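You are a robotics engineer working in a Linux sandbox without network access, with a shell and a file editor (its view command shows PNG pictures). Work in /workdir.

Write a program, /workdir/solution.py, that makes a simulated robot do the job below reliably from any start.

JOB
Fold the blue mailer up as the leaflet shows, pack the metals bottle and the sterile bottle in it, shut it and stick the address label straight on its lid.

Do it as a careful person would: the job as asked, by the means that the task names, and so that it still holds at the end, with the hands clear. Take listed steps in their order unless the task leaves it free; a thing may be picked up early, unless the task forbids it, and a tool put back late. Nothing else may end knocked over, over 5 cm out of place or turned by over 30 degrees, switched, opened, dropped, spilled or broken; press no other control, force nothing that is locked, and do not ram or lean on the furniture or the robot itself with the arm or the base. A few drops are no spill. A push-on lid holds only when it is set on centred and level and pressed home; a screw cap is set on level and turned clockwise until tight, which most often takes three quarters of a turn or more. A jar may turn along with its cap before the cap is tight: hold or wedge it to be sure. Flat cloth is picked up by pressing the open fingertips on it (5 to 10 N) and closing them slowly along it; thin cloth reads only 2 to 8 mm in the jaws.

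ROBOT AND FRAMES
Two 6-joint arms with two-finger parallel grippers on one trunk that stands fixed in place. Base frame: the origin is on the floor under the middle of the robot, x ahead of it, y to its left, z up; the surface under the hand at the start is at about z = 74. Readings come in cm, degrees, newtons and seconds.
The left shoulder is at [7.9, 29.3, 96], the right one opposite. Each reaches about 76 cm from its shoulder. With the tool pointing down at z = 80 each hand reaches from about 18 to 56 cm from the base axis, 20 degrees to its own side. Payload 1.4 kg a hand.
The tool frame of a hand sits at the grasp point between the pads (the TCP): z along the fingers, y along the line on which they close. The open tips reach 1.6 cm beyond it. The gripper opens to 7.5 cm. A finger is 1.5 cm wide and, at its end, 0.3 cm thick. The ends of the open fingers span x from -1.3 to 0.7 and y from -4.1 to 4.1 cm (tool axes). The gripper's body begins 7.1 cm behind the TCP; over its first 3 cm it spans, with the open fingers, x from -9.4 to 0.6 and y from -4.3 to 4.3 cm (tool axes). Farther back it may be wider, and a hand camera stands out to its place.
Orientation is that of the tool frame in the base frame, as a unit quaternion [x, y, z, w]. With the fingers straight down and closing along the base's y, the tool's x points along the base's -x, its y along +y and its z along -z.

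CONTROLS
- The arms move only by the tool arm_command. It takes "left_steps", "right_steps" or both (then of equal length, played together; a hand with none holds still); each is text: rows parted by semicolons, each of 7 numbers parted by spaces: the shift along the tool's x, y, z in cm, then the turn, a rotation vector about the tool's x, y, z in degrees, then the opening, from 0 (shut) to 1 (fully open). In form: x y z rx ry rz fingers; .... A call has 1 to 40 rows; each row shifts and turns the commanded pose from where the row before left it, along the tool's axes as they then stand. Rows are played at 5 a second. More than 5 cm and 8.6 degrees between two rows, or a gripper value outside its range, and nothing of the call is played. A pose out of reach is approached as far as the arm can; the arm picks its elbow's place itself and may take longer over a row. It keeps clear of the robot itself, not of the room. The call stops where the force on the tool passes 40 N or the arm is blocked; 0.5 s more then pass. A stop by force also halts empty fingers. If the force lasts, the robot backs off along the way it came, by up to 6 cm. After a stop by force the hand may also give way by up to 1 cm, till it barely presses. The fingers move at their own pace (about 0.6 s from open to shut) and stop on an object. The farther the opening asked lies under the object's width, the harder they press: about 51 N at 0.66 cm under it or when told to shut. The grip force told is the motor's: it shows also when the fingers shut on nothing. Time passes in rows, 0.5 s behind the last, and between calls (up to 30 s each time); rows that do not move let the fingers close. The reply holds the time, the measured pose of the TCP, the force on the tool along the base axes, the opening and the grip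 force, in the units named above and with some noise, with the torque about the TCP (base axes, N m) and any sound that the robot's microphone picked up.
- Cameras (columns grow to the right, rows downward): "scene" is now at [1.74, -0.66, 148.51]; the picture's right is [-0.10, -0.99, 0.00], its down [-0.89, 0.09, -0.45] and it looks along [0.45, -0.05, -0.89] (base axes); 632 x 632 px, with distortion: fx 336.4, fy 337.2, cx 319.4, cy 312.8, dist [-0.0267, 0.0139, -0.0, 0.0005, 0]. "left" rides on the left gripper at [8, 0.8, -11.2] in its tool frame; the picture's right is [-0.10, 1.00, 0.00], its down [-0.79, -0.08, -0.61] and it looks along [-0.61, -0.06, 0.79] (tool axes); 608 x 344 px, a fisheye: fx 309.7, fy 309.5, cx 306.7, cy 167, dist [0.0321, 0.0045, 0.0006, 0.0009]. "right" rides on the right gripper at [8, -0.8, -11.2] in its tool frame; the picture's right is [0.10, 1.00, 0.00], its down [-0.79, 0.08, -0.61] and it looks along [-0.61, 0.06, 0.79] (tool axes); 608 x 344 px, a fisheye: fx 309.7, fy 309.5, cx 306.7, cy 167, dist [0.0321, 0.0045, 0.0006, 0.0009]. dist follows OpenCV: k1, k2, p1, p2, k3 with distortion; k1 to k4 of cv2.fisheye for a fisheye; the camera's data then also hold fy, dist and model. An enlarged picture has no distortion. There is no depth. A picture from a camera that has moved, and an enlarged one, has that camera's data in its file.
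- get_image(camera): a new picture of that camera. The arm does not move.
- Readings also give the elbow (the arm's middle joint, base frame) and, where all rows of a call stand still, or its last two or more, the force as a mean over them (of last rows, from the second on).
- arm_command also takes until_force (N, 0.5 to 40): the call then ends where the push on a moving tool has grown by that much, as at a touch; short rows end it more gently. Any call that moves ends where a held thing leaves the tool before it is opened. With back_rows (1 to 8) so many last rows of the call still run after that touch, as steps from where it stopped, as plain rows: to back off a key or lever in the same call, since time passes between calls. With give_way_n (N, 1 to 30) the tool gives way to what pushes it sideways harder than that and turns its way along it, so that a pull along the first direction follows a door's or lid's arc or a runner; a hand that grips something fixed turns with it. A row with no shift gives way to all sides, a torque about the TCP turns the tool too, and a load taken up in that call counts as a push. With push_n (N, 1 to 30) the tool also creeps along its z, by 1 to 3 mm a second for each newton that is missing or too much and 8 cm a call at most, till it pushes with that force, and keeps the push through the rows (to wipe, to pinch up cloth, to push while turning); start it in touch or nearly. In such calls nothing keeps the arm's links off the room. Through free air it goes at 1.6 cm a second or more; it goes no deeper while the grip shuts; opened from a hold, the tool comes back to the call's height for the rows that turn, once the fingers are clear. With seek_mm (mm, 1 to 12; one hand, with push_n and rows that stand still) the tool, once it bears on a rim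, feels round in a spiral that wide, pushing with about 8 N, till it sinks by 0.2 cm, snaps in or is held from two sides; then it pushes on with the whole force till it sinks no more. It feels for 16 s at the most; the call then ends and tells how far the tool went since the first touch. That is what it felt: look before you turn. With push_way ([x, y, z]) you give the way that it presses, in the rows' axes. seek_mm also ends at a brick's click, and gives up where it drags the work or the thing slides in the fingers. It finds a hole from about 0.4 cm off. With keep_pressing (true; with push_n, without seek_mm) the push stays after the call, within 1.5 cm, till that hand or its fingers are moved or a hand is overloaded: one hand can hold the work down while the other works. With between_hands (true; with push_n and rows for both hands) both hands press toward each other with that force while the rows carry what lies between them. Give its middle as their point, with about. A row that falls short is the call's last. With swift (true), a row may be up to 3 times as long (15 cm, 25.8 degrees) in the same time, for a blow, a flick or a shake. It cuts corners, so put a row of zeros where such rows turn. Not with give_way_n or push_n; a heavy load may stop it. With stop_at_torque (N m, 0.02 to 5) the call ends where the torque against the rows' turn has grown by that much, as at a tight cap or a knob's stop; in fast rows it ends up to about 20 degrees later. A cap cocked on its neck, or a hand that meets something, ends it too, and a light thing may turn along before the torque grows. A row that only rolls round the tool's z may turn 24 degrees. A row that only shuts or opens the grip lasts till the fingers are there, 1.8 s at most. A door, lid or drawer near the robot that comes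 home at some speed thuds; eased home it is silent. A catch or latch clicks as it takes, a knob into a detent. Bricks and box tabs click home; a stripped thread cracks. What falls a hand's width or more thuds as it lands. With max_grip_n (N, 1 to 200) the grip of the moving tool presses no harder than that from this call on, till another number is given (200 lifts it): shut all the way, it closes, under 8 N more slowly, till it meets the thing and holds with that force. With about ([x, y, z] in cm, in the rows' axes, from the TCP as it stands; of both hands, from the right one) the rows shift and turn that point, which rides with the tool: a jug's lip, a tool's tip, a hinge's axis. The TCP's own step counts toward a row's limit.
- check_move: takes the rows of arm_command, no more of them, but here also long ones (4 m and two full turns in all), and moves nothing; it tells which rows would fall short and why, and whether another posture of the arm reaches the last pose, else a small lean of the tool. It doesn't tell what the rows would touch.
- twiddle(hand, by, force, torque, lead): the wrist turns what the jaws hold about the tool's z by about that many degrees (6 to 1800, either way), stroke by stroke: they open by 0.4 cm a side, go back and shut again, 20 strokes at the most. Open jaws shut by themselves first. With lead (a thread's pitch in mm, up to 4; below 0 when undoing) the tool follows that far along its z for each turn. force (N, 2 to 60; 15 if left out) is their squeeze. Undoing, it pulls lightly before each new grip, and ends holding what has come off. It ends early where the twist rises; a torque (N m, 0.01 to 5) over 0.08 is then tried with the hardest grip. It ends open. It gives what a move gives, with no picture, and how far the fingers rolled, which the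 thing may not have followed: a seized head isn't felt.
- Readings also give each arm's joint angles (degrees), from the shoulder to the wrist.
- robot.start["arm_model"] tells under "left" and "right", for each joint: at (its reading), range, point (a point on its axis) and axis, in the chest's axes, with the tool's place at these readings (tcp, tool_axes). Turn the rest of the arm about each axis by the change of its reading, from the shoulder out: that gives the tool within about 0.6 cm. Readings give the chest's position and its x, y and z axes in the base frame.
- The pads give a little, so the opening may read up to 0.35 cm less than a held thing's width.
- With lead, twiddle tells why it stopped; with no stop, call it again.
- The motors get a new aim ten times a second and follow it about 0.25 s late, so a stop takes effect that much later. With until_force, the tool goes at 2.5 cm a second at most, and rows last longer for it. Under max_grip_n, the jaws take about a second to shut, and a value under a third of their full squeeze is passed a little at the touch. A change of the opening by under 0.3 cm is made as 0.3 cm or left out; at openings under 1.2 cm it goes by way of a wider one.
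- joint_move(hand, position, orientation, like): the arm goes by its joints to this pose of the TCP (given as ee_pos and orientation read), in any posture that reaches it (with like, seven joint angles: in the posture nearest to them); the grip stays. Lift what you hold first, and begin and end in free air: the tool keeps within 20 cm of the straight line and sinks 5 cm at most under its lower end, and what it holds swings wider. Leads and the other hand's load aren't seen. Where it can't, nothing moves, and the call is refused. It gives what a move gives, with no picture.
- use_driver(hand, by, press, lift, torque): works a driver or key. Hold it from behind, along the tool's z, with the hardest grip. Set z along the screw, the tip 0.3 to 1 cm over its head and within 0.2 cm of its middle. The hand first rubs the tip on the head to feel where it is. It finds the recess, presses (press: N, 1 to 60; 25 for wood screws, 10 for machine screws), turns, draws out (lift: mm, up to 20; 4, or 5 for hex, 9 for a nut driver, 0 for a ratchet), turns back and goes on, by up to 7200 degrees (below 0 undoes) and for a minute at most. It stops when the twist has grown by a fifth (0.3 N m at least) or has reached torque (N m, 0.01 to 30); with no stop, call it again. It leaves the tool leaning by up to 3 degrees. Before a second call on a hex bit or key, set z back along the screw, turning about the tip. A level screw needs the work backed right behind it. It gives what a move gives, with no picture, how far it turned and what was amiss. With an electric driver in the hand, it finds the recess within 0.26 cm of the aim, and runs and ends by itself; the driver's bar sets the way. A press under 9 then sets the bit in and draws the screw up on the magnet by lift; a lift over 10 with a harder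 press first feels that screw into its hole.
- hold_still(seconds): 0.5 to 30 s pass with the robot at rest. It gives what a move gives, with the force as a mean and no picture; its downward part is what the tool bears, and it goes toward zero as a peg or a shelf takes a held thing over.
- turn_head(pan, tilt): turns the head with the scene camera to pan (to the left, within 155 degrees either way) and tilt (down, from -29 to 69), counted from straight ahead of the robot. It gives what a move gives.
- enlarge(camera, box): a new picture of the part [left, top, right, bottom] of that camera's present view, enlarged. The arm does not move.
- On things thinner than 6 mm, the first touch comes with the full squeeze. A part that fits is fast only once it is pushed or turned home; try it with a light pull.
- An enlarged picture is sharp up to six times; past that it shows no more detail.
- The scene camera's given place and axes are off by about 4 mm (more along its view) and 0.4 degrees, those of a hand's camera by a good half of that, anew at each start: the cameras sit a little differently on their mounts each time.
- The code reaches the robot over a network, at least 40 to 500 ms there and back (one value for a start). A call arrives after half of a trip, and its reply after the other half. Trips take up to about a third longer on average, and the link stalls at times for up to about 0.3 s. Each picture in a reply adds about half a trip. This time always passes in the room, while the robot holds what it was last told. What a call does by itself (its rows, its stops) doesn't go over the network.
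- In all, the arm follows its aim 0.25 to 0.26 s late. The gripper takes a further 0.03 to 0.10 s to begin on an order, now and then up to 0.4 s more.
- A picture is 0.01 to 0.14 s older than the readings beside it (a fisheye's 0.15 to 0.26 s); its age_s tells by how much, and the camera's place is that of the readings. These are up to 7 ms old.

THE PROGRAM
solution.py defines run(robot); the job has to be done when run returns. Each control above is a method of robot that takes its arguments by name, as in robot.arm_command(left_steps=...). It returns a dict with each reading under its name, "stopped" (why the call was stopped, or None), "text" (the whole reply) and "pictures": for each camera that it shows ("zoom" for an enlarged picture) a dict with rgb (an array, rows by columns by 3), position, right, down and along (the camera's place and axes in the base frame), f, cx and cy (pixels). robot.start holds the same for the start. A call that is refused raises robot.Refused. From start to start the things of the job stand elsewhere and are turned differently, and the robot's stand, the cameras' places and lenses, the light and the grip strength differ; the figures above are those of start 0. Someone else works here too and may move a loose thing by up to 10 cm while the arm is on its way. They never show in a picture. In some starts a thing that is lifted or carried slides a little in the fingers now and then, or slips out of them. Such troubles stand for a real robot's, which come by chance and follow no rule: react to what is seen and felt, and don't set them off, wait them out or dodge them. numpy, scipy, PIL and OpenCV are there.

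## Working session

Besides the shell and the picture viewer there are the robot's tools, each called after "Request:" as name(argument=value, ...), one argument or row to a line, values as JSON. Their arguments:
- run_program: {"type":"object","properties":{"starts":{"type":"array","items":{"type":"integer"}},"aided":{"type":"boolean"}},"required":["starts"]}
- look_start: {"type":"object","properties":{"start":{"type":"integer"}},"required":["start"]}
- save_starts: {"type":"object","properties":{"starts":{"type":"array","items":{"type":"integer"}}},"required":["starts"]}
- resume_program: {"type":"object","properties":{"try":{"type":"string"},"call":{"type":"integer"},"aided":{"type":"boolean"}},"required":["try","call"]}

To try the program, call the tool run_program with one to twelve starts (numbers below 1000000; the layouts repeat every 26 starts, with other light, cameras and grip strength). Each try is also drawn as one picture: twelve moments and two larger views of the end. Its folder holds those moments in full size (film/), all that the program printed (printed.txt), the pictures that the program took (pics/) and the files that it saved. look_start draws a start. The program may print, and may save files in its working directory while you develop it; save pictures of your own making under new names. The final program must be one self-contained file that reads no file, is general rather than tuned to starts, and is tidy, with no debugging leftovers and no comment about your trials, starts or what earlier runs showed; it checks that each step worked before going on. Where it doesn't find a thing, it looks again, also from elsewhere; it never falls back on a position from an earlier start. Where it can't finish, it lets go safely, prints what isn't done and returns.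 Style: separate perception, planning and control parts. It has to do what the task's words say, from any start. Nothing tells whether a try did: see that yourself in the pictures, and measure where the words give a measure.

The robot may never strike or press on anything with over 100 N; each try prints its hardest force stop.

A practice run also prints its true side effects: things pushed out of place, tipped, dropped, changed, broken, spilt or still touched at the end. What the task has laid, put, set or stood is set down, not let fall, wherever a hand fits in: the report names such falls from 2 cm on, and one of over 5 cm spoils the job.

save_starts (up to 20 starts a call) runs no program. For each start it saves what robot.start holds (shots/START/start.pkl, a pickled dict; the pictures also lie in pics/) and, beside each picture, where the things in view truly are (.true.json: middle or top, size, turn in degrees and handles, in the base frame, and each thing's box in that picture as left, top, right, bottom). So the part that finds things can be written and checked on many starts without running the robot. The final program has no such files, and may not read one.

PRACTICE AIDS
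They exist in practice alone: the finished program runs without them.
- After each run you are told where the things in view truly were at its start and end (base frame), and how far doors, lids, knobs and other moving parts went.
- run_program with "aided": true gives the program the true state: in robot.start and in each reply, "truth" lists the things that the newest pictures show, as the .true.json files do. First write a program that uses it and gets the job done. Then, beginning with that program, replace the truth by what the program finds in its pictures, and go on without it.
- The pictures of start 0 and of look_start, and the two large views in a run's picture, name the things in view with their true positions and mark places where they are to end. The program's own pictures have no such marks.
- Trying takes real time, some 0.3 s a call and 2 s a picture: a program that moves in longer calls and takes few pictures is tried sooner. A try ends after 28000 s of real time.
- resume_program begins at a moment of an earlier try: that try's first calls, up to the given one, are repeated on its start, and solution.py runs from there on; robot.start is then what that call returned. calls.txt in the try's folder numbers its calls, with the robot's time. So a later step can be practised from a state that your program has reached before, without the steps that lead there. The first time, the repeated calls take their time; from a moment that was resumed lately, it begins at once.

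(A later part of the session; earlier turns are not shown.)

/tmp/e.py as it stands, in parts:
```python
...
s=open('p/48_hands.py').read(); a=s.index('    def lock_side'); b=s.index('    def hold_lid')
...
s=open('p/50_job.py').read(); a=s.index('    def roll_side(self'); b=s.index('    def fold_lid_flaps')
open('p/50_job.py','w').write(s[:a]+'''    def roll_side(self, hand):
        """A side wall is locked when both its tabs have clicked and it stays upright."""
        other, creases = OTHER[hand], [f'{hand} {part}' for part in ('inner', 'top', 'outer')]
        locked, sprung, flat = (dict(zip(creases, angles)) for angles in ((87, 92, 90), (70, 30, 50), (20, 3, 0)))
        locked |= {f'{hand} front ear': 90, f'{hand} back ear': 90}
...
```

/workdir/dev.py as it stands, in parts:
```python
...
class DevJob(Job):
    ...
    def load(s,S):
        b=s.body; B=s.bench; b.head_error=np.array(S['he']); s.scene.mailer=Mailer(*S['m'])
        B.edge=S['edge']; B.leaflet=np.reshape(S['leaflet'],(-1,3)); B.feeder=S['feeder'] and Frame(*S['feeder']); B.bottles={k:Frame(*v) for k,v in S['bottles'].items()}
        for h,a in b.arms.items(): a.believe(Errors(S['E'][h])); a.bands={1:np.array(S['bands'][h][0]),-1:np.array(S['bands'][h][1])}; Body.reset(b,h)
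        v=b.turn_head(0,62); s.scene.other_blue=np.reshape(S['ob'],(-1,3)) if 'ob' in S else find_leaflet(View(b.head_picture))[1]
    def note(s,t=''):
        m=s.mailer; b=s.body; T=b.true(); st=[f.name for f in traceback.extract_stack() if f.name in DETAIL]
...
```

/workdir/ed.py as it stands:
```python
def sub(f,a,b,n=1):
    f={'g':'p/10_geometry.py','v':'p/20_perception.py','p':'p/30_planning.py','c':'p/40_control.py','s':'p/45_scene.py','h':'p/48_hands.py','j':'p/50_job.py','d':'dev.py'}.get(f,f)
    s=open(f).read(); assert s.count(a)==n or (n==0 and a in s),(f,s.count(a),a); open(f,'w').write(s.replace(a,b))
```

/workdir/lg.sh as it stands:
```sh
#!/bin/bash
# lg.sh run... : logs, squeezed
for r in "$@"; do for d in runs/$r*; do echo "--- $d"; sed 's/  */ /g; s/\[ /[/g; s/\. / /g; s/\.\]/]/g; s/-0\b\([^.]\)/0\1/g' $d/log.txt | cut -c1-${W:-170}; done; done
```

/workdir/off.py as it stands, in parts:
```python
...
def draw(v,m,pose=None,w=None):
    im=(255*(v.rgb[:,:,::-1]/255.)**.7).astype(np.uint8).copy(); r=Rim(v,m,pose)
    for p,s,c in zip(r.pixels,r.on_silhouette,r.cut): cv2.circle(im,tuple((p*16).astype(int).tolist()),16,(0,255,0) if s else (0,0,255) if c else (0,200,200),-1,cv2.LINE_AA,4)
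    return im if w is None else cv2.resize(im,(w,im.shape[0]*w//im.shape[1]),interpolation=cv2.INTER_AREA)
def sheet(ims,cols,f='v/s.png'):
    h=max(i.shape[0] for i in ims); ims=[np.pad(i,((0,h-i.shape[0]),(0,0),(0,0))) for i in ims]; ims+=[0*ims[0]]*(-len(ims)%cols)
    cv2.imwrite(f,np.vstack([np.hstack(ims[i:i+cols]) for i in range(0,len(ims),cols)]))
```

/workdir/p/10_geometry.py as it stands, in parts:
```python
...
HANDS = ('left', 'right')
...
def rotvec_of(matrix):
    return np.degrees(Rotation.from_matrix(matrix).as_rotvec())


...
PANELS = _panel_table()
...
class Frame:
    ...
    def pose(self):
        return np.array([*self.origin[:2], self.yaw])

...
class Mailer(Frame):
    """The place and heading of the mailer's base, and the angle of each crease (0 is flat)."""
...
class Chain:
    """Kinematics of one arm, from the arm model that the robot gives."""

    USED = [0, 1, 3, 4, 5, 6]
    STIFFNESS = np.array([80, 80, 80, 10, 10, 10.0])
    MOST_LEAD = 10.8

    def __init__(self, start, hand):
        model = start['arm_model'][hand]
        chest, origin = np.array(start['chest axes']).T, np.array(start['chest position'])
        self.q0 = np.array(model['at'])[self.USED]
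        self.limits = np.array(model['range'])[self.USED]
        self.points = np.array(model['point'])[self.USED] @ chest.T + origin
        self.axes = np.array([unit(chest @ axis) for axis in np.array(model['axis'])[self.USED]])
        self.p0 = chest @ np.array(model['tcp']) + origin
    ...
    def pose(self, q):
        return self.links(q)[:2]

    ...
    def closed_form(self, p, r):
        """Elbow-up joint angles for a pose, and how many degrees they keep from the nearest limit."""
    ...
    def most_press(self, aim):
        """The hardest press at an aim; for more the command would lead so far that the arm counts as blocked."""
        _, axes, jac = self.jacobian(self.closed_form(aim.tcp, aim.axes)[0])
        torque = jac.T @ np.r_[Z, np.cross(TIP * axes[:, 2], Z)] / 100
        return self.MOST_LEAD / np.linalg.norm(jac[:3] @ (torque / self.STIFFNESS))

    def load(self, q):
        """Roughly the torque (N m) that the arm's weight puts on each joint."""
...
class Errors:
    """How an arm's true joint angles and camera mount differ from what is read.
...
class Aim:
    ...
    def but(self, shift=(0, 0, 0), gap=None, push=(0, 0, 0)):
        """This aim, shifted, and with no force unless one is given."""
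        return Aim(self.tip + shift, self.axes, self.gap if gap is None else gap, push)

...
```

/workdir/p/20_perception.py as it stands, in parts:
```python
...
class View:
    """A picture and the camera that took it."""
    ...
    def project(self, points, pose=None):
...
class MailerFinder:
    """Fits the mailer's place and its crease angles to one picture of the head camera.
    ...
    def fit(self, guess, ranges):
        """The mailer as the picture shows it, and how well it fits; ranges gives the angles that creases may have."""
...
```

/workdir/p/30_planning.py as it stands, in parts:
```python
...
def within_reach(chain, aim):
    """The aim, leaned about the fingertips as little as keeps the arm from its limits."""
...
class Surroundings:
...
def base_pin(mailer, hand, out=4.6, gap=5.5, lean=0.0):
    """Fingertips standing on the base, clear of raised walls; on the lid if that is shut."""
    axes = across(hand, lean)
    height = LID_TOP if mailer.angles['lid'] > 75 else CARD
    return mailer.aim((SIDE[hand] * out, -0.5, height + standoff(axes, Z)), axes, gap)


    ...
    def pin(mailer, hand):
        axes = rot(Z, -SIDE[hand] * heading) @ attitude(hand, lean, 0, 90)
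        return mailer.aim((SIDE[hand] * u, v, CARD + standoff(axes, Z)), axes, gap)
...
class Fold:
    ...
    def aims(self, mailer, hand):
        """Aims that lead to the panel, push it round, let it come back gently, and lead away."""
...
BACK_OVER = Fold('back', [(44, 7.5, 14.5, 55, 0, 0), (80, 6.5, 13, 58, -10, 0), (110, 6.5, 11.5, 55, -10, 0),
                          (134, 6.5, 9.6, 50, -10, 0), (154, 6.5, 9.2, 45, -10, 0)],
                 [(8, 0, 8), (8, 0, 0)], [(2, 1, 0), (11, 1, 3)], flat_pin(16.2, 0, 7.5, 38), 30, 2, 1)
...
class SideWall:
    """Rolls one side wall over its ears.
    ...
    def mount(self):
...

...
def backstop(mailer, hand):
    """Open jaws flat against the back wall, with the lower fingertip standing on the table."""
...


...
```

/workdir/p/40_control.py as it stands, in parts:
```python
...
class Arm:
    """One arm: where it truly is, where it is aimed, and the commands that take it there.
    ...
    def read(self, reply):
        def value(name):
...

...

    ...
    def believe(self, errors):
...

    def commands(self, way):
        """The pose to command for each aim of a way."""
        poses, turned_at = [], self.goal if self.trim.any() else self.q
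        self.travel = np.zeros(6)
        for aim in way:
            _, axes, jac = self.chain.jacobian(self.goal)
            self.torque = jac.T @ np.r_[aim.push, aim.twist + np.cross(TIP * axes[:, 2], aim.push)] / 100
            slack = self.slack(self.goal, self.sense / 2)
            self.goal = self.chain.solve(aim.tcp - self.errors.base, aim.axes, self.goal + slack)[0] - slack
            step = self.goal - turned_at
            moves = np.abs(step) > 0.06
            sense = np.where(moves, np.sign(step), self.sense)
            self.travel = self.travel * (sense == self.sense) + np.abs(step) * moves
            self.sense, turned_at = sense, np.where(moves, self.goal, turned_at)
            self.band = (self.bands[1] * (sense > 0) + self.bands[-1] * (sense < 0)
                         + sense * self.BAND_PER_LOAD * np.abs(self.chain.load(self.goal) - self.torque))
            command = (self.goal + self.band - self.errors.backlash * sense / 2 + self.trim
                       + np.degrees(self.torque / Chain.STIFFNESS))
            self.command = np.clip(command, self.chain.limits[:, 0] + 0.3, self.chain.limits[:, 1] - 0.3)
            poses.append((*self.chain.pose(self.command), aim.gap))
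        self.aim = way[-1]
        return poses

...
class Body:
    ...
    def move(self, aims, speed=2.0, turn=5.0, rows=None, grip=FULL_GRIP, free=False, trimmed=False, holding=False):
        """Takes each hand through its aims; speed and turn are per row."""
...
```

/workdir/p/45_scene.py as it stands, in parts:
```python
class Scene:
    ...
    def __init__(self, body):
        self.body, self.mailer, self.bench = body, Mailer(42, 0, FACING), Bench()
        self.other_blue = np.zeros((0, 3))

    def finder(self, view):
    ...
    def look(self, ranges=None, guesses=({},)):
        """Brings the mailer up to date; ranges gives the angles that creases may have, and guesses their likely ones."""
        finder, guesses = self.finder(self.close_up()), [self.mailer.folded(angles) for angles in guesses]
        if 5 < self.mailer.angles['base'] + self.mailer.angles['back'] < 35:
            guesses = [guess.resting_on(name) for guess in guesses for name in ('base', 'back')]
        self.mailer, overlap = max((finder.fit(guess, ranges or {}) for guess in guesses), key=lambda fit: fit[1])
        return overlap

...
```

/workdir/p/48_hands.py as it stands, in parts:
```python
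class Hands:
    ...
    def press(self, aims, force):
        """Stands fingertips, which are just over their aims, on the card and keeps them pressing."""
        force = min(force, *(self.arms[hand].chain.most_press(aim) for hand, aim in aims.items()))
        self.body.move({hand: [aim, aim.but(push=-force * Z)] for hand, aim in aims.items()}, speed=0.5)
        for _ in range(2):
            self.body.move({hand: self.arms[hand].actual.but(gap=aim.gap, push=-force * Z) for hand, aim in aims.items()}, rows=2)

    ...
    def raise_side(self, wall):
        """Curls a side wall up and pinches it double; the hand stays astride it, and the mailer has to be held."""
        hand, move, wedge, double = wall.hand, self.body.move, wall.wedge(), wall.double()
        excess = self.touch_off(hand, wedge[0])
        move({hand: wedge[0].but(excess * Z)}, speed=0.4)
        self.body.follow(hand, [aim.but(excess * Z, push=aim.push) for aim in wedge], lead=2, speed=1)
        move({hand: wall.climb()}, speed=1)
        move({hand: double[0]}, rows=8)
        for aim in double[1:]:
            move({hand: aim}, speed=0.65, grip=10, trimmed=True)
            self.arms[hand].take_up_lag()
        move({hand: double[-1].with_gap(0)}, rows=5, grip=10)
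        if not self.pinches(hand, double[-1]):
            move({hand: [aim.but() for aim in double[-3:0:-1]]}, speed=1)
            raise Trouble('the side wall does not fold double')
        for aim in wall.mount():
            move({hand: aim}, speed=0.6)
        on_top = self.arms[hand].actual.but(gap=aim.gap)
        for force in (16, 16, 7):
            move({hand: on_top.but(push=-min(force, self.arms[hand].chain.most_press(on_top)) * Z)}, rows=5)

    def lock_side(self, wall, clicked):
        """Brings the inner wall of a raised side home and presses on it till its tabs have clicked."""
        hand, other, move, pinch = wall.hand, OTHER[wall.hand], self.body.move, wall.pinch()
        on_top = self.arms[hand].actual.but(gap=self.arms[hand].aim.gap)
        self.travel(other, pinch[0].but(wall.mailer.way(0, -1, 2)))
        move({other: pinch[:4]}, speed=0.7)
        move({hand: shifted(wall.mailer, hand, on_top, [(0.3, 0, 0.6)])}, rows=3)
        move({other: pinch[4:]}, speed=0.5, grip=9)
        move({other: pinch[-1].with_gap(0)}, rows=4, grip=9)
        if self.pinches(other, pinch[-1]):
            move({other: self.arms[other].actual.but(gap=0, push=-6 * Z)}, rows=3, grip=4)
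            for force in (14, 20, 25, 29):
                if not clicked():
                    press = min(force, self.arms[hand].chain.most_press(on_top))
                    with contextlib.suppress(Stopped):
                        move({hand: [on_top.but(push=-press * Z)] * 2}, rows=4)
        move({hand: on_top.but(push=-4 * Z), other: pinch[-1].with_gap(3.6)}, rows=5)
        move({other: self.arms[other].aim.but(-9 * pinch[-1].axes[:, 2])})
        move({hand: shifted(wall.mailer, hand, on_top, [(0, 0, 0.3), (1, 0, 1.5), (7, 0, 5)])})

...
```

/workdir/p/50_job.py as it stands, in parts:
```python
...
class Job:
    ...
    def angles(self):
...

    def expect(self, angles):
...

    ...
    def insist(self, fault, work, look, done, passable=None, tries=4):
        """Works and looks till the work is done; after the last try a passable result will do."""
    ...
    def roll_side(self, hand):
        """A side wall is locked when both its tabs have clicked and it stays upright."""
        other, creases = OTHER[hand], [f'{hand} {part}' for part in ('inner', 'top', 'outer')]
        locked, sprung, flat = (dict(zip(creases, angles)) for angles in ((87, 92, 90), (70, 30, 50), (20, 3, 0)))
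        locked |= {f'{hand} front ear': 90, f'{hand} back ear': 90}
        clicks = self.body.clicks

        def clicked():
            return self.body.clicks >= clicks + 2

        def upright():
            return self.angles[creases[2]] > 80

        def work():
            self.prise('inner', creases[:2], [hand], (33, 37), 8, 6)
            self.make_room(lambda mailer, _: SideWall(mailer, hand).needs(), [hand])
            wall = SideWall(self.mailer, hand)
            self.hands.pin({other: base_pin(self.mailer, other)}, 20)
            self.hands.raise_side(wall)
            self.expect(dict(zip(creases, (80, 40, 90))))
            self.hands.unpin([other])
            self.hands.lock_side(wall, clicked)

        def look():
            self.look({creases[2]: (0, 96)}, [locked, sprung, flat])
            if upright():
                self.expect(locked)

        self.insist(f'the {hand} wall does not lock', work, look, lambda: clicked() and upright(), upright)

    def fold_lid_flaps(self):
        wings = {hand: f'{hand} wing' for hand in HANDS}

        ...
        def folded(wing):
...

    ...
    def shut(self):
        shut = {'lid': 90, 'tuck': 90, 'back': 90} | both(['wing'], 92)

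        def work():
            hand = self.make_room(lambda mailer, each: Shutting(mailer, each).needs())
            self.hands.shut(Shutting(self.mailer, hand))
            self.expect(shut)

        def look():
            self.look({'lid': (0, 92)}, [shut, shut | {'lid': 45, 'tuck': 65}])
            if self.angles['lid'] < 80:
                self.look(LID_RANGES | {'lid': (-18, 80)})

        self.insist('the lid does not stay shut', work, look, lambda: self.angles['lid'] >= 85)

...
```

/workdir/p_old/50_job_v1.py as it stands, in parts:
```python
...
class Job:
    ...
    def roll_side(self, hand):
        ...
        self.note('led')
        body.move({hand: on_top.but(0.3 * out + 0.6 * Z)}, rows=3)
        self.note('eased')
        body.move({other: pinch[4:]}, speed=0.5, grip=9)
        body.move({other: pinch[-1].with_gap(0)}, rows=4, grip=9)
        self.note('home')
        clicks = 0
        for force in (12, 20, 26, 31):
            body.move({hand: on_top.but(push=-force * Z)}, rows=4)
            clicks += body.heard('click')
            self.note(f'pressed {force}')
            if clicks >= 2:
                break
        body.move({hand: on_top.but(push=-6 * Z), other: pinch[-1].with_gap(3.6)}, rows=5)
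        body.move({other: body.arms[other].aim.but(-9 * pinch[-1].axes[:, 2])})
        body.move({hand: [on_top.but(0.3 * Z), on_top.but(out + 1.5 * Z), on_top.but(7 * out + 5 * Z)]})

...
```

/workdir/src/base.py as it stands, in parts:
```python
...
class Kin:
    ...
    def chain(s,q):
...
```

```bash
cd /workdir; W=200 ./lg.sh 106 | tail -100
```

```text
--- runs/106_start4
== 6 folding the wings and the tuck flap
 slide#708-716 3/3 -> [42 6 -89]
 look#718 (41.8 6.7 -88)d[0 0.1]0 ov0.96 LFE=0(90) LBE=0(90) LT=87(100) RBE=0(90)
 push_round#722-731 left tuck 0.0
 look#759 (43.6 5.6 -88)d[0.1 0.2]0 ov0.92 lid=1?(15) tuck=57 LFE=0(90) LBE=0(90) LT=87(98) LW=104(108) RBE=0(90) RW=93(98)
 done #759 t0 cpu6
== 7 packing the bottles
 find#764 metals [34 53 -61] d [0 0.3] -1
 find#765 sterile [45 52 -91] d [0.2 0 ] -2
 766 L[-46.3 -1.9 7.9]7.2/0 F[1 1 2] | [0.2 -0.1] 0 LW=104 RW=93? tuck=57?
 769 L[-46.5 2.7 0.7]7.2/0 F[2 -2 2] | [0.2 -0.1] 0 LW=104 RW=93? tuck=57?
 770 L[-46.1 2.5 0.7]3.4/15 F[-2 2 0] | [0.2 -0.1] 0 LW=104 RW=93? tuck=57?
 771 L[-46.3 2.5 4.9]3.4/15 F[1 0 -3] | [0.2 -0.1] 0 LW=104 RW=93? tuck=57?
 772 L[-20.1 -4.6 5.1]3.4/15 F[0 2 -2] | [0.2 -0.1] 0 LW=104 RW=93 tuck=57
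 774 L[3.1 0.5 2.8]3.4/15 F[0 -1 2] | [0.2 -0.1] 0 LW=104? RW=93 tuck=57?
 775 L[2.9 0.4 1.2]3.4/15 F[0 -2 6] | [0.2 -0.1] 0 LW=104? RW=93 tuck=57?
 776 L[2.9 0.3 1.3]4.6/0 F[-1 0 -3] | [0.2 -0.1] 0 LW=104? RW=93 tuck=57?
 777 L[2.8 -5.7 11.5]4.6/0 F[0 1 -2] | [0.2 -0.1] 0 LW=104 RW=93 tuck=55
 carry#765-777 sterile left (34, 0, 0, 0) -> [44 3 -88]
 find#781 metals [34 53 -61] d [0 0.3] -1
 find#782 sterile [45 3 -87] d [0.2 0.1] 0
 look#783 (43.6 5.6 -88)d[0.1 0.2]0 ov0.92 LFE=0(91) LBE=0(90)
 784 L[-43.1 -11.1 7.7]7.2/0 F[-1 0 3] | [0.2 -0.1] 0 LW=104 RW=93? tuck=55?
 787 L[-47.3 -8.1 1 ]7.2/0 F[1 -2 2] | [0.2 -0.1] 0 LW=104 RW=93? tuck=55?
 788 L[-47.2 -8.6 0.8]3.4/15 F[-1 2 0] | [0.2 -0.1] 0 LW=104 RW=93? tuck=55?
 789 L[-47.3 -8.6 5 ]3.4/14 F[0 0 -3] | [0.2 -0.1] 0 LW=104 RW=93? tuck=55?
 790 L[-19.9 -4.1 5.3]3.4/14 F[-1 -3 0] | [0.2 -0.1] 0 LW=104 RW=93 tuck=55
 792 L[-2.7 0.6 2.9]3.4/15 F[0 0 2] | [-0.1 0.6] -4 LW=103 RW=93 tuck=55?
 793 L[-3 0.4 1.2]3.4/15 F[0 -2 6] | [-0.1 0.6] -4 LW=103 RW=93 tuck=55?
 794 L[-3.1 0.3 1.2]4.6/0 F[0 0 -3] | [-0.1 0.6] -4 LW=103 RW=93 tuck=55?
 795 L[-3 -6.5 10.8]4.6/0 F[0 0 -2] | [-0.1 0.6] -4 LW=103 RW=93 tuck=56
 carry#783-795 metals left (40, 0, 30, 0) -> [44 8 -88]
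 find#799 metals [45 8 -87] d [0.2 0.1] 1
 find#800 sterile [45 3 -91] d [0.2 0.1] 0
 look#801 (44.3 6.1 -92)d[0.1 0.4]+0 ov0.92 LFE=0(90) LBE=0(90)
 done #801 t0 cpu6
== 8 shutting the lid
 802 R[9.7 9.4 6.7]5.0/0 F[1 -3 0] | [0.4 0 ] 0 LW=103 RW=93 tuck=56
 804 R[2.2 6.1 3.4]5.0/0 F[-2 6 -1] | [0.3 -0.2] -1 LW=103 RW=93 tuck=56
 STOP 805 stopped in row 7 (right hand): the arm was blocked (hand on something outside); the commanded pose is now the 
 805 R[1.7 6.3 3.7]5.0/0 F[1 -1 3] | [0.3 -0.2] -1 LW=103 RW=93 tuck=56
 !pin#801-805: stopped in row 7 (right hand): the arm was blocked (hand on something outside); 
 !shut#801-805: stopped in row 7 (right hand): the arm was blocked (hand on something outside); 
 806 R[1.8 6.4 3.2]6.5/0 F[-1 2 -3] | [0.3 -0.2] -1 LW=103 RW=93 tuck=56
 807 R[5.3 6 7.8]6.5/0 F[-3 6 -3] | [0.3 -0.2] -1 LW=103 RW=93 tuck=56
 808 R[5.3 5.9 7.8]6.5/0 F[-1 4 -2] | [0.3 -0.2] -1 LW=103 RW=93 tuck=56
 809 | [0.3 -0.2] -1 LW=103 RW=93 tuck=56
 look#810 (44.0 6.3 -93)d[0 0.5]+0 ov0.93 front=90(103) lid=-1?(16) tuck=56(68) LFE=0(90) LBE=0(90) LT=87(96)
 look#811 (44.0 6.2 -93)d[0 0.4]+0 ov0.92 front=90(106) lid=-1?(10) tuck=56(66) LFE=0(90) LBE=0(90) LT=87(96) LW=103(108) RW=93
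 812 R[10.5 8.9 4.8]5.0/0 F[1 -6 2] | [0.4 0 ] 0 LW=103 RW=93 tuck=56
 814 R[2.3 5.8 2.7]5.0/0 F[-1 5 -3] | [0.3 -0.4] 0 LW=103 RW=93 tuck=56
 STOP 815 stopped in row 7 (right hand): the arm was blocked (hand on something outside); the commanded pose is now the 
 815 R[1.8 6.2 3.6]5.0/0 F[1 0 3] | [0.3 -0.4] 0 LW=103 RW=93 tuck=56
 !pin#811-815: stopped in row 7 (right hand): the arm was blocked (hand on something outside); 
 !shut#811-815: stopped in row 7 (right hand): the arm was blocked (hand on something outside); 
 816 R[2 6.2 3.1]6.4/0 F[-1 0 -3] | [0.3 -0.4] 0 LW=103 RW=93 tuck=56
 817 R[5.5 5.8 7.7]6.4/0 F[-2 5 -3] | [0.3 -0.4] 0 LW=103 RW=93 tuck=56
 818 | [0.3 -0.4] 0 LW=103 RW=93 tuck=56
 look#819 (43.7 6.4 -93)d[0.1 0.5]0 ov0.90 front=90(110) tuck=56(94) LFE=0(90) LBE=0(90) LT=87(96) LW=103(92)
 look#820 (43.6 6.4 -93)d[0 0.5]0 ov0.92 front=90(113) lid=-1? tuck=56(71) LFE=0(90) LBE=0(90) LT=87(95) LW=103(108) RW=93
 821 R[10.7 8.9 4.7]4.9/0 F[2 -4 2] | [0.5 0 ] 0 LW=103 RW=93 tuck=56
 823 R[2.5 5.7 2.7]4.9/0 F[-2 6 -3] | [0.4 -0.4] -2 LW=103 RW=93 tuck=56
 STOP 824 stopped in row 7 (right hand): the arm was blocked (hand on something outside); the commanded pose is now the 
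 824 R[2 6.4 3.7]4.9/0 F[2 1 2] | [0.4 -0.4] -2 LW=103 RW=93 tuck=56
 !pin#820-824: stopped in row 7 (right hand): the arm was blocked (hand on something outside); 
 !shut#820-824: stopped in row 7 (right hand): the arm was blocked (hand on something outside); 
 825 R[2.1 6.3 3.2]6.4/0 F[1 -1 -2] | [0.4 -0.4] -2 LW=103 RW=93 tuck=56
 826 R[5.5 5.9 7.7]6.4/0 F[-2 5 -2] | [0.4 -0.4] -2 LW=103 RW=93 tuck=56
 827 | [0.4 -0.4] -2 LW=103 RW=93 tuck=56
 look#828 (43.2 6.6 -95)d[0 0.6]+0 ov0.90 tuck=56(94) LFE=0(90) LBE=0(90) LW=103(92) RT=95(86)
 look#829 (43.2 6.6 -95)d[0 0.6]+0 ov0.92 lid=-1?(-5) tuck=56 LFE=0(90) LBE=0(90) LW=103(108) RT=95(85) RW=93
 830 R[10.5 8.8 4.9]4.9/0 F[2 -5 1] | [0.6 0 ] 0 LW=103 RW=93 tuck=56
 832 R[2.5 5.8 2.8]4.9/0 F[-3 5 -3] | [0.5 -0.3] -1 LW=103 RW=93 tuck=56
 STOP 833 stopped in row 7 (right hand): the arm was blocked (hand on something outside); the commanded pose is now the 
 833 R[1.9 6.4 3.7]5.1/0 F[1 0 2] | [0.5 -0.3] -1 LW=103 RW=93 tuck=56
 !pin#829-833: stopped in row 7 (right hand): the arm was blocked (hand on something outside); 
 !shut#829-833: stopped in row 7 (right hand): the arm was blocked (hand on something outside); 
 834 R[2 6.5 3.3]6.6/0 F[0 0 -2] | [0.5 -0.3] -1 LW=103 RW=93 tuck=56
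 835 R[5.5 6 7.8]6.6/0 F[-3 4 -2] | [0.5 -0.3] -1 LW=103 RW=93 tuck=56
 836 | [0.5 -0.3] -1 LW=103 RW=93 tuck=56
 look#837 (42.9 6.7 -96)d[0 0.6]+0 ov0.90 lid=-1? tuck=56(94) LFE=0(90) LBE=0(91) LW=103(92) RT=95(85)
 look#838 (42.9 6.4 -96)d[0 0.3]+0 ov0.91 lid=-1? tuck=56 LFE=0(90) LBE=0(91) LW=103(108) RT=95(84) RW=93(87)
GAVE UP the lid does not stay shut
```

```bash
cd /workdir && cat > t41.py <<'EOF'
exec(open('off.py').read())
ST=pickle.load(open('shots/4/start.pkl','rb'))
S=json.load(open('runs/106_start4/state0801.json'))
def show(t,hand,aim,force):
    a=Arm(ST,hand); a.believe(Errors(S['E'][hand])); a.bands={1:np.array(S['bands'][hand][0]),-1:np.array(S['bands'][hand][1])}
    aim=within_reach(a.chain,aim); a.goal=a.chain.closed_form(aim.tcp,aim.axes)[0]; a.q=a.goal.copy(); a.aim=aim.but(Z)
    most=a.chain.most_press(aim); f=min(force,most)
    P=a.commands([aim.but(Z),aim.but(.5*Z),aim,aim.but(push=-f/2*Z),aim.but(push=-f*Z)]); p,r=a.chain.pose(a.goal)
    print(t,'most %.1f f %.1f'%(most,f),'lead %.1f'%np.linalg.norm(P[-1][0]-p),'turn %.1f'%np.linalg.norm(rotvec_of(r.T@P[-1][1])),'dq',a.command-a.goal,'q',a.goal.round())
m=Mailer(44.3,6.1,-92); show('backstop R blocked','right',backstop(m,'right'),16); show('backstop L','left',backstop(m,'left'),16)
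m=Mailer(41,1.2,-91); show('old L','left',backstop(m,'left'),16); show('old R','right',backstop(m,'right'),16)
for m,t in((Mailer(38.8,11,-92),'lock blocked'),(Mailer(37.7,12.9,-90),'lock ok')):
    for f in (14,20,25,29): show(t,'right',SideWall(m,'right').mount()[-1],f)
m=Mailer(40,4,-90); show('pin','right',base_pin(m,'right'),24); show('backover pin','right',BACK_OVER.pin(m,'right'),30)
EOF
python3 t41.py; grep -h "blocked" runs/*/log.txt | cut -c1-130 | sed 's/STOP [0-9]* stopped in row [0-9]* //' | sort | uniq -c
```

```text
backstop R blocked most 16.2 f 16.0 lead 12.2 turn 20.9 dq [ 0.4  6.7  3.2  7.  14.1 -2.1] q [22. 67. 74.  6. 41. 41.]
backstop L most 18.7 f 16.0 lead 10.0 turn 17.3 dq [ 0.3  5.9  2.5 -2.4 16.7 -1.9] q [ 9. 69. 67. 36. 35. 13.]
old L most 19.3 f 16.0 lead 10.1 turn 19.0 dq [ 0.3  5.8  2.5  3.2 16.1 -2. ] q [15. 62. 84. 15. 37. 27.]
old R most 18.8 f 16.0 lead 10.5 turn 19.4 dq [ 0.4  6.   2.8  4.9 15.1 -2.1] q [18. 60. 88.  5. 39. 33.]
lock blocked most 16.2 f 14.0 lead 11.0 turn 22.6 dq [ 0.4  4.9  2.3 15.5  5.8 -2. ] q [ 28.  52. 133. -68.  58.  67.]
lock blocked most 16.2 f 16.2 lead 12.5 turn 25.9 dq [ 0.4  5.5  2.7 17.9  6.6 -2.4] q [ 28.  52. 133. -68.  58.  67.]
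lock blocked most 16.2 f 16.2 lead 12.5 turn 25.9 dq [ 0.4  5.5  2.7 17.9  6.6 -2.4] q [ 28.  52. 133. -68.  58.  67.]
lock blocked most 16.2 f 16.2 lead 12.5 turn 25.9 dq [ 0.4  5.5  2.7 17.9  6.6 -2.4] q [ 28.  52. 133. -68.  58.  67.]
lock ok most 15.7 f 14.0 lead 11.3 turn 22.9 dq [ 0.4  5.   2.4 15.7  5.7 -2. ] q [ 30.  53. 131. -67.  59.  68.]
lock ok most 15.7 f 15.7 lead 12.5 turn 25.5 dq [ 0.4  5.4  2.7 17.6  6.3 -2.3] q [ 30.  53. 131. -67.  59.  68.]
lock ok most 15.7 f 15.7 lead 12.5 turn 25.5 dq [ 0.4  5.4  2.7 17.6  6.3 -2.3] q [ 30.  53. 131. -67.  59.  68.]
lock ok most 15.7 f 15.7 lead 12.5 turn 25.5 dq [ 0.4  5.4  2.7 17.6  6.3 -2.3] q [ 30.  53. 131. -67.  59.  68.]
pin most 21.5 f 21.5 lead 11.1 turn 19.6 dq [ 0.4  6.9  3.9  7.9 -6.6  1. ] q [ 48.  42. 104.  16. 112.  44.]
backover pin most 26.9 f 26.9 lead 10.9 turn 21.6 dq [ 0.4  7.1  4.1  6.6 11.6  0.8] q [ 18.  35. 119.  15.  58. -68.]
      1   !lock_side#593-601: stopped in row 8 (right hand): the arm was blocked; the commanded pose is now th
      1   !lock_side#601-610: stopped in row 5 (left hand): the arm was blocked (hand on something outside); t
      1   !pin#309-313: stopped in row 7 (right hand): the arm was blocked (hand on something outside); 
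      1   !pin#313-317: stopped in row 7 (right hand): the arm was blocked (hand on something outside); 
      1   !pin#322-326: stopped in row 7 (right hand): the arm was blocked (hand on something outside); 
      1   !pin#335-339: stopped in row 7 (right hand): the arm was blocked (hand on something outside); 
      1   !pin#348-352: stopped in row 7 (right hand): the arm was blocked (hand on something outside); 
      1   !pin#617-621: stopped in row 8 (right hand): the arm was blocked (hand on something outside); 
      1   !pin#801-805: stopped in row 7 (right hand): the arm was blocked (hand on something outside); 
      1   !pin#811-815: stopped in row 7 (right hand): the arm was blocked (hand on something outside); 
      1   !pin#820-824: stopped in row 7 (right hand): the arm was blocked (hand on something outside); 
      1   !pin#829-833: stopped in row 7 (right hand): the arm was blocked (hand on something outside); 
      1   !prise#199-205: stopped in row 22 (right hand): the arm was blocked; the commanded pose is now t
      1   !prise#209-215: stopped in row 21 (right hand): the arm was blocked; the commanded pose is now t
      1   !shut#801-805: stopped in row 7 (right hand): the arm was blocked (hand on something outside); 
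      1   !shut#811-815: stopped in row 7 (right hand): the arm was blocked (hand on something outside); 
      1   !shut#820-824: stopped in row 7 (right hand): the arm was blocked (hand on something outside); 
      1   !shut#829-833: stopped in row 7 (right hand): the arm was blocked (hand on something outside); 
      1   (left hand): the arm was blocked (hand on something outside); the commanded pose is now the m
      2   (left hand): the arm was blocked; the commanded pose is now the measured one
     20   (right hand): the arm was blocked (hand on something outside); the commanded pose is now the 
      7   (right hand): the arm was blocked; the commanded pose is now the measured one
```

```bash
cd /workdir && sed -n 1,256p p/20_perception.py
```

```text
# ======================================================================================================
# Perception
# ======================================================================================================

class View:
    """A picture and the camera that took it."""

    BLUE = 0.21

    def __init__(self, picture, mount_error=np.zeros(6)):
        self.rgb = picture['rgb']
        self.focal = np.array([picture['f'], picture.get('fy', picture['f'])])
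        self.centre = np.array([picture['cx'], picture['cy']])
        self.model, self.dist = picture.get('model'), picture.get('dist')
        axes = np.column_stack([picture['right'], picture['down'], picture['along']])
        self.given = np.array(picture['position'], float), Rotation.from_matrix(axes).as_matrix()
        self.pose = self.corrected(mount_error)
        self.smooth = cv2.GaussianBlur(self.rgb.astype(np.float32), (0, 0), 1.0)
        red, _, blue = self.smooth.transpose(2, 0, 1)
        self.blueness = (blue - red) / (blue + red + 12)
        self.brightness = self.smooth.mean(2)

    def corrected(self, error):
        """The camera's pose after a shift and a turn along its own axes."""
        position, axes = self.given
        return position + axes @ error[:3], axes @ turn_of(error[3:])

    def project(self, points, pose=None):
        position, axes = pose or self.pose
        local = (np.asarray(points, float) - position) @ axes
        across, depth, k = local[..., :2], local[..., 2:], self.dist
        if self.model == 'fisheye':
            radius = np.linalg.norm(across, axis=-1, keepdims=True) + 1e-9
            angle = np.arctan2(radius, depth)
            flat = across / radius * angle * np.polyval([*k[3::-1], 1], angle ** 2)
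        else:
            flat = across / np.maximum(depth, 1e-3)
            if self.model:
                square = np.minimum((flat ** 2).sum(-1, keepdims=True), 4)
                tangential = np.array([k[3], k[2]])
                flat = (flat * (np.polyval([k[4], k[1], k[0], 1], square) + 2 * (flat @ tangential)[..., None])
                        + tangential * square)
        return flat * self.focal + self.centre

    @staticmethod
    def sample(image, pixels, outside=np.nan):
        return map_coordinates(image, [pixels[..., 1], pixels[..., 0]], order=1, cval=outside)

    def from_above(self, corner, size, step, height=TABLE):
        """The picture on a level plane, indexed by x and y, and the point that each of its pixels shows."""
        x, y = np.meshgrid(*(corner[i] + np.arange(0, size[i], step) for i in (0, 1)), indexing='ij')
        points = np.dstack([x, y, np.full_like(x, height)])
        return cv2.remap(self.smooth, self.project(points).astype(np.float32), None, cv2.INTER_LINEAR), points


class Rim:
    """The points on the mailer's outlines that a camera sees, and the way out of the card at each."""

    STEP = 0.5

    def __init__(self, view, mailer, pose=None, names=PANELS):
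        self.view, self.pose = view, pose or view.pose
        parts = [(name, *self._outline(name)) for name in names]
        self.names = np.concatenate([[name] * len(flat) for name, flat, _, _ in parts])
        self.flat, along, self.cut = (np.concatenate([part[i] for part in parts]) for i in (1, 2, 3))
        points = self.points(mailer)
        pixels = view.project(points, self.pose)
        tangent = view.project(self.points(mailer, self.flat + 0.05 * along), self.pose) - pixels
        self.length = np.linalg.norm(tangent, axis=1) + 1e-9
        normal = tangent[:, ::-1] * (1, -1) / self.length[:, None]
        beyond = self.points(mailer, self.flat + 0.3 * along[:, ::-1] * (1, -1))
        self.normal = normal * np.sign(((view.project(beyond, self.pose) - pixels) * normal).sum(1))[:, None]
        self.length /= np.median(self.length)
        self.pixels = pixels
        inside = np.all((pixels > 3) & (pixels < np.array(view.rgb.shape[1::-1]) - 4), axis=1)
        nearer = mailer.first_hit(self.pose[0], points) < 1 - 0.25 / np.linalg.norm(points - self.pose[0], axis=1)
        self.on_silhouette = np.isinf(mailer.first_hit(self.pose[0], beyond))
        self.keep(inside & ~nearer & (self.length > 0.25))

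    @staticmethod
    @functools.cache
    def _outline(name):
        """Points round a flat panel, anticlockwise, with the outline's direction and whether it is a cut edge."""
        corners = np.array(PANELS[name][3], float)
        corners = corners[::int(np.sign(cv2.contourArea(corners.astype(np.float32), oriented=True)))]
        points, along = [], []
        for a, b in zip(corners, np.roll(corners, -1, 0)):
            count = int(np.linalg.norm(b - a) / Rim.STEP)
            points += [a + (b - a) * (i + 0.5) / count for i in range(count)]
            along += [unit(b - a)] * count
        points, along = np.array(points).reshape(-1, 2), np.array(along).reshape(-1, 2)
        neighbour = panel_at(points + 0.12 * along[:, ::-1] * (1, -1))
        joined = [i for i, other in enumerate(PANELS)
                  if name == PANELS[other][0] or other == PANELS[name][0] or {name, other} == {'base', 'back'}]
        return points, along, ~np.isin(neighbour, joined)

    def keep(self, chosen):
        for field in ('names', 'flat', 'cut', 'length', 'normal', 'pixels', 'on_silhouette'):
            setattr(self, field, getattr(self, field)[chosen])

    def points(self, mailer, flat=None):
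        """The points in the base frame, each on that face of the card which is turned to the camera."""
        flat = self.flat if flat is None else flat
        points = np.empty((len(flat), 3))
        for name in set(self.names):
            own = self.names == name
            normal = mailer.axes @ mailer.normal(name)
            points[own] = mailer.placed(name, flat[own])
            points[own] += normal * CARD / 2 * np.sign(normal @ (self.pose[0] - points[own][0]))
        return points

    def match_silhouette(self, reach):
        """Keeps the points of the silhouette near which the blue ends in the picture, and notes where."""
        self.keep(self.on_silhouette)
        offsets = np.arange(-reach - 3, reach + 3.01, 0.5)
        lines = self.pixels[:, None] + self.normal[:, None] * offsets[:, None]
        blue, bright = (View.sample(image, lines) for image in (self.view.blueness, self.view.brightness))
        fall = np.nan_to_num(blue[:, 4:-8] - blue[:, 8:-4])
        rows, best = np.arange(len(lines)), np.clip(fall.argmax(1), 1, fall.shape[1] - 2)
        before, peak, after = (fall[rows, best + i] for i in (-1, 0, 1))
        fraction = np.clip((before - after) / np.minimum(2 * (before - 2 * peak + after), -1e-6), -1, 1)
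        self.pixels = self.pixels + self.normal * (offsets[best + 6] + fraction / 2)[:, None]
        found = ((peak > 0.08) & (blue[rows, best] > View.BLUE) & (blue[rows, best + 12] < View.BLUE)
                 & (bright[rows, best + 12] > bright[rows, best]))
        self.keep(found)
        return found.mean() if len(found) else 0.0

    def misfit(self, points, pose):
        """How many pixels each point lies outside its match."""
        return ((self.view.project(points, pose) - self.pixels) * self.normal).sum(1)


def robust(misfits, scale=1.0):
    """Residuals whose squares grow only slowly for outliers."""
    return np.sign(misfits) * np.sqrt(np.log1p((misfits / scale) ** 2))


class MailerFinder:
    """Fits the mailer's place and its crease angles to one picture of the head camera.

    Other blue is given as the points on the table's plane that it covers in the picture; these count for nothing.
    """

    def __init__(self, view, other_blue):
        self.view = view
        self.shrink = 1.0
        self.blue = self.counted = None
        self.clear = np.ones(view.blueness.shape, np.uint8)
        for pixel in view.project(other_blue, view.given).astype(int).tolist():
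            cv2.circle(self.clear, pixel, int(view.focal[0] / 180) + 1, 0, -1)
        logs = np.log(view.smooth + 8)
        self.gradient = np.dstack([cv2.Sobel(logs, -1, *order, scale=1 / 8) for order in ((1, 0), (0, 1))])

    def _prepare(self, mailer, cell, anywhere=False):
        """Makes a small picture of the blue patches at the mailer, with pixels of about that many cm."""
        distance = np.linalg.norm(mailer.origin - self.view.pose[0])
        self.shrink = min(1.0, distance / self.view.focal[0] / cell)
        blue = cv2.morphologyEx((self.view.blueness > View.BLUE).astype(np.uint8), cv2.MORPH_OPEN, np.ones((3, 3)))
        outlines, _ = cv2.findContours(cv2.morphologyEx(blue, cv2.MORPH_CLOSE, np.ones((5, 5))), cv2.RETR_EXTERNAL,
                                       cv2.CHAIN_APPROX_SIMPLE)
        drawn = cv2.convexHull(self.view.project(mailer.cloud()).astype(np.int32))
        patches = [line for line in outlines if cv2.contourArea(line) > 15 * (self.view.focal[0] / distance) ** 2
                   and (anywhere or cv2.intersectConvexConvex(drawn, cv2.convexHull(line))[0] > cv2.contourArea(line) / 4)]
        self.blue, self.counted = (cv2.resize(mask.astype(np.float32), None, fx=self.shrink, fy=self.shrink, interpolation=cv2.INTER_AREA)
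                                   for mask in (cv2.drawContours(0 * blue, patches, -1, 1, -1) * self.clear, self.clear))

    def silhouette(self, mailer):
        picture = np.zeros(self.blue.shape, np.uint8)
        for name in PANELS:
            corners = (self.view.project(mailer.outline(name)) + 0.5) * self.shrink - 0.5
            cv2.fillPoly(picture, [np.round(corners * 16).astype(np.int32)], 1, shift=4)
        return picture * self.counted

    def overlap(self, mailer):
        drawn = self.silhouette(mailer)
        return np.minimum(drawn, self.blue).sum() / max(1.0, np.maximum(drawn, self.blue).sum())

    def stray(self, mailer):
        """The share of the blue that lies well outside the mailer; hands that hide some of it add nothing."""
        self._prepare(mailer, 0.3)
        return (self.blue * (1 - cv2.dilate(self.silhouette(mailer), np.ones((9, 9))))).sum() / max(1.0, self.blue.sum())

    def _shifted_onto_blue(self, mailer, reach):
        pad = int(reach * self.shrink * self.view.focal[0] / np.linalg.norm(mailer.origin - self.view.pose[0])) + 1
        fits = cv2.matchTemplate(np.pad(self.blue, pad), self.silhouette(mailer), cv2.TM_CCORR)
        shift = (np.array(cv2.minMaxLoc(fits)[3]) - pad) / self.shrink
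        pixels = self.view.project(mailer.origin + np.array([0 * X, X, Y]))
        move = np.linalg.solve((pixels[1:] - pixels[0]).T, shift)
        return mailer.moved(*(mailer.origin[:2] + move), mailer.yaw)

    def search(self, guess, reach, turn):
        """The place within that reach and turn of a guess where the mailer covers the blue best."""
        self._prepare(guess, 0.6, anywhere=True)
        turned = [guess.moved(*guess.origin[:2], guess.yaw + change) for change in np.arange(-turn, turn + 1, 6)]
        found = [self._shifted_onto_blue(self._shifted_onto_blue(mailer, reach), 3) for mailer in turned]
        return max(found, key=self.overlap)

    def _edge_support(self, mailer, names):
        """How well the cut edges of some panels lie on edges of the picture, in cm of length."""
        rim = Rim(self.view, mailer, names=names)
        rim.keep(rim.cut)
        spots = rim.pixels[:, None] + rim.normal[:, None] * np.arange(-2, 2.1)[:, None]
        columns, rows = np.round(spots).astype(int).transpose(2, 0, 1)
        gradient = self.gradient[rows, columns].reshape(*rows.shape, 2, 3)
        across = np.linalg.norm(np.einsum('nkic,ni->nkc', gradient, rim.normal), axis=2)
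        strength = across ** 3 / ((gradient ** 2).sum((2, 3)) + 1e-9)
        return ((np.clip(strength.max(1, initial=0) / 0.06, 0, 1) - 0.4) * np.minimum(rim.length, 1)).sum() * Rim.STEP

    def scan(self, mailer, name, angles):
        """The mailer with that one of the angles at a crease which explains the picture best."""
        carried = [other for other in PANELS if name in lineage(other)]
        area = (np.linalg.norm(mailer.origin - self.view.pose[0]) / self.view.focal[0] / self.shrink) ** 2

        def worth(state):
            wrong = np.abs(self.silhouette(state) - self.blue).sum() * area
            return self._edge_support(state, carried) - wrong - abs(state.angles[name] - mailer.angles[name]) / 100

        return max((mailer.folded({name: angle}) for angle in angles), key=worth)

    def refine(self, mailer, spreads, reaches=(8, 4, 3)):
        """Moves the silhouette onto the picture's; spreads tells which creases may turn, and about how far."""
        names, first = list(spreads), mailer
        spread = np.array([5, 5, 20, *spreads.values()], float)

        def state(values):
            return Mailer(*(first.origin[:2] + values[:2]), first.yaw + values[2],
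                          first.angles | {name: first.angles[name] + change for name, change in zip(names, values[3:])})

        values = np.zeros(len(spread))
        for reach in reaches:
            rim = Rim(self.view, state(values))
            rim.match_silhouette(reach)
            values = least_squares(lambda v: np.r_[robust(rim.misfit(rim.points(state(v)), None), reach / 3), v / spread],
                                   values, x_scale=spread, max_nfev=6).x
        return state(values)

    def fit(self, guess, ranges):
        """The mailer as the picture shows it, and how well it fits; ranges gives the angles that creases may have."""
        def scanned(mailer, step):
            self._prepare(mailer, 0.2)
            for name, (low, high) in ranges.items():
                mailer = self.scan(mailer, name, np.r_[mailer.angles[name], np.arange(low, high + 1, step)])
            return mailer

        spreads = {name: 3.0 for name, angle in guess.angles.items() if angle} | dict.fromkeys(ranges, 8.0)
        self._prepare(guess, 0.2)
        mailer = self.refine(scanned(guess, 6), spreads)
        if self.overlap(mailer) < 0.95:
            moved = self.refine(scanned(self.search(guess, 14, 60), 6), spreads)
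            mailer = max(mailer, moved, key=self.overlap)
        mailer = self.refine(scanned(mailer, 3), spreads)
        return mailer, self.overlap(mailer)
```

```bash
cd /workdir && cat > e1.py <<'EOF'
exec(open('ed.py').read())
sub('v','''    def fit(self, guess, ranges):
        """The mailer as the picture shows it, and how well it fits; ranges gives the angles that creases may have."""''','''    def fit(self, guess, ranges, locked=()):
        """The mailer as the picture shows it, and how well it fits; ranges gives the angles that creases may have."""''')
sub('v',"{name: 3.0 for name, angle in guess.angles.items() if angle} |","{name: 3.0 for name, angle in guess.angles.items() if angle and name not in locked} |")
sub('s',"        self.other_blue = np.zeros((0, 3))\n","        self.other_blue, self.locked = np.zeros((0, 3)), set()\n")
sub('s',"finder.fit(guess, ranges or {})","finder.fit(guess, ranges or {}, self.locked)")
sub('j','''        self.insist(f'the {hand} wall does not lock', work, look, lambda: clicked() and upright(), upright)
''','''        self.insist(f'the {hand} wall does not lock', work, look, lambda: clicked() and upright(), upright)
        self.expect(locked)
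        self.scene.locked |= set(locked)
''')
sub('j',"locked |= {f'{hand} front ear': 90, f'{hand} back ear': 90}","locked |= dict.fromkeys(('front', 'back', f'{hand} front ear', f'{hand} back ear'), 90)")
sub('j',"((87, 92, 90), (70, 30, 50)","((90, 90, 90), (70, 30, 50)")
sub('j',"shut = {'lid': 90, 'tuck': 90, 'back': 90} |","shut = {'lid': 90, 'tuck': 90} |")
sub('g',"    MOST_LEAD = 10.8\n","    MOST_LEAD = 11.5\n")
sub('g',"return self.MOST_LEAD / np.linalg","return (self.MOST_LEAD - 1) / np.linalg")
sub('c','''            command = (self.goal + self.band - self.errors.backlash * sense / 2 + self.trim
                       + np.degrees(self.torque / Chain.STIFFNESS))
''','''            lead = self.band - self.errors.backlash * sense / 2 + self.trim + np.degrees(self.torque / Chain.STIFFNESS)
            command = self.goal + lead / max(1, np.linalg.norm(jac[:3] @ np.radians(lead)) / Chain.MOST_LEAD)
''')
sub('h','''        force = min(force, *(self.arms[hand].chain.most_press(aim) for hand, aim in aims.items()))
''','')
sub('h',"on_top.but(push=-min(force, self.arms[hand].chain.most_press(on_top)) * Z)","on_top.but(push=-force * Z)")
sub('h','''            for force in (14, 20, 25, 29):
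                if not clicked():
                    press = min(force, self.arms[hand].chain.most_press(on_top))
                    with contextlib.suppress(Stopped):
                        move({hand: [on_top.but(push=-press * Z)] * 2}, rows=4)
''','''            for force in (14, 20, 26):
                if not clicked():
                    with contextlib.suppress(Stopped):
                        move({hand: [on_top.but(push=-force * Z)] * 2}, rows=4)
''')
sub('d',"s.scene.mailer=Mailer(*S['m'])\n","s.scene.mailer=Mailer(*S['m'])\n        for h in HANDS:\n            if s.angles[h+' outer']>80:\n                L=['front','back']+[h+' '+k for k in ('outer','top','inner','front ear','back ear')]; s.expect(dict.fromkeys(L,90)); s.scene.locked|=set(L)\n")
EOF
python3 e1.py; cat > t42.py <<'EOF'
exec(open('off.py').read())
import sys
ims=[]
for f in sys.argv[1:]:
    d=pickle.load(open(f,'rb')); v=View(d['pic'],d['he']); g=Mailer(*d['guess']); L=['front','back']+[h+' '+k for h in HANDS for k in ('outer','top','inner','front ear','back ear')]
    g=g.folded(dict.fromkeys(L,90)); F=MailerFinder(v,d['ob']); m,ov=F.fit(g,d['ranges'],L); T=Mailer(*d['true'])
    print(f,round(ov,2),(m.origin-T.origin)[:2],round(m.yaw-T.yaw,1),{k:(round(T.angles[k]),round(m.angles[k])) for k in PANELS if k not in L and k!='base'})
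    im=draw(v,m); c=v.project(m.origin+4*Z).astype(int); ims.append(cv2.resize(im[max(0,c[1]-200):c[1]+130,max(0,c[0]-165):c[0]+165],(500,500)))
sheet(ims,3)
EOF
python3 t42.py runs/106_start4/look0759.pkl runs/106_start4/look0801.pkl runs/105_start4/look0810.pkl
```

```text
runs/106_start4/look0759.pkl 0.82 [0.1 0.2] -0.3 {'lid': (1, -7), 'tuck': (57, 33), 'left wing': (104, 108), 'right wing': (93, 96)}
runs/106_start4/look0801.pkl 0.94 [0.  0.2] 0.1 {'lid': (-1, 9), 'tuck': (56, 67), 'left wing': (103, 108), 'right wing': (93, 98)}
runs/105_start4/look0810.pkl 0.92 [0.  0.1] -0.0 {'lid': (1, 2), 'tuck': (59, 60), 'left wing': (104, 99), 'right wing': (92, 99)}
```

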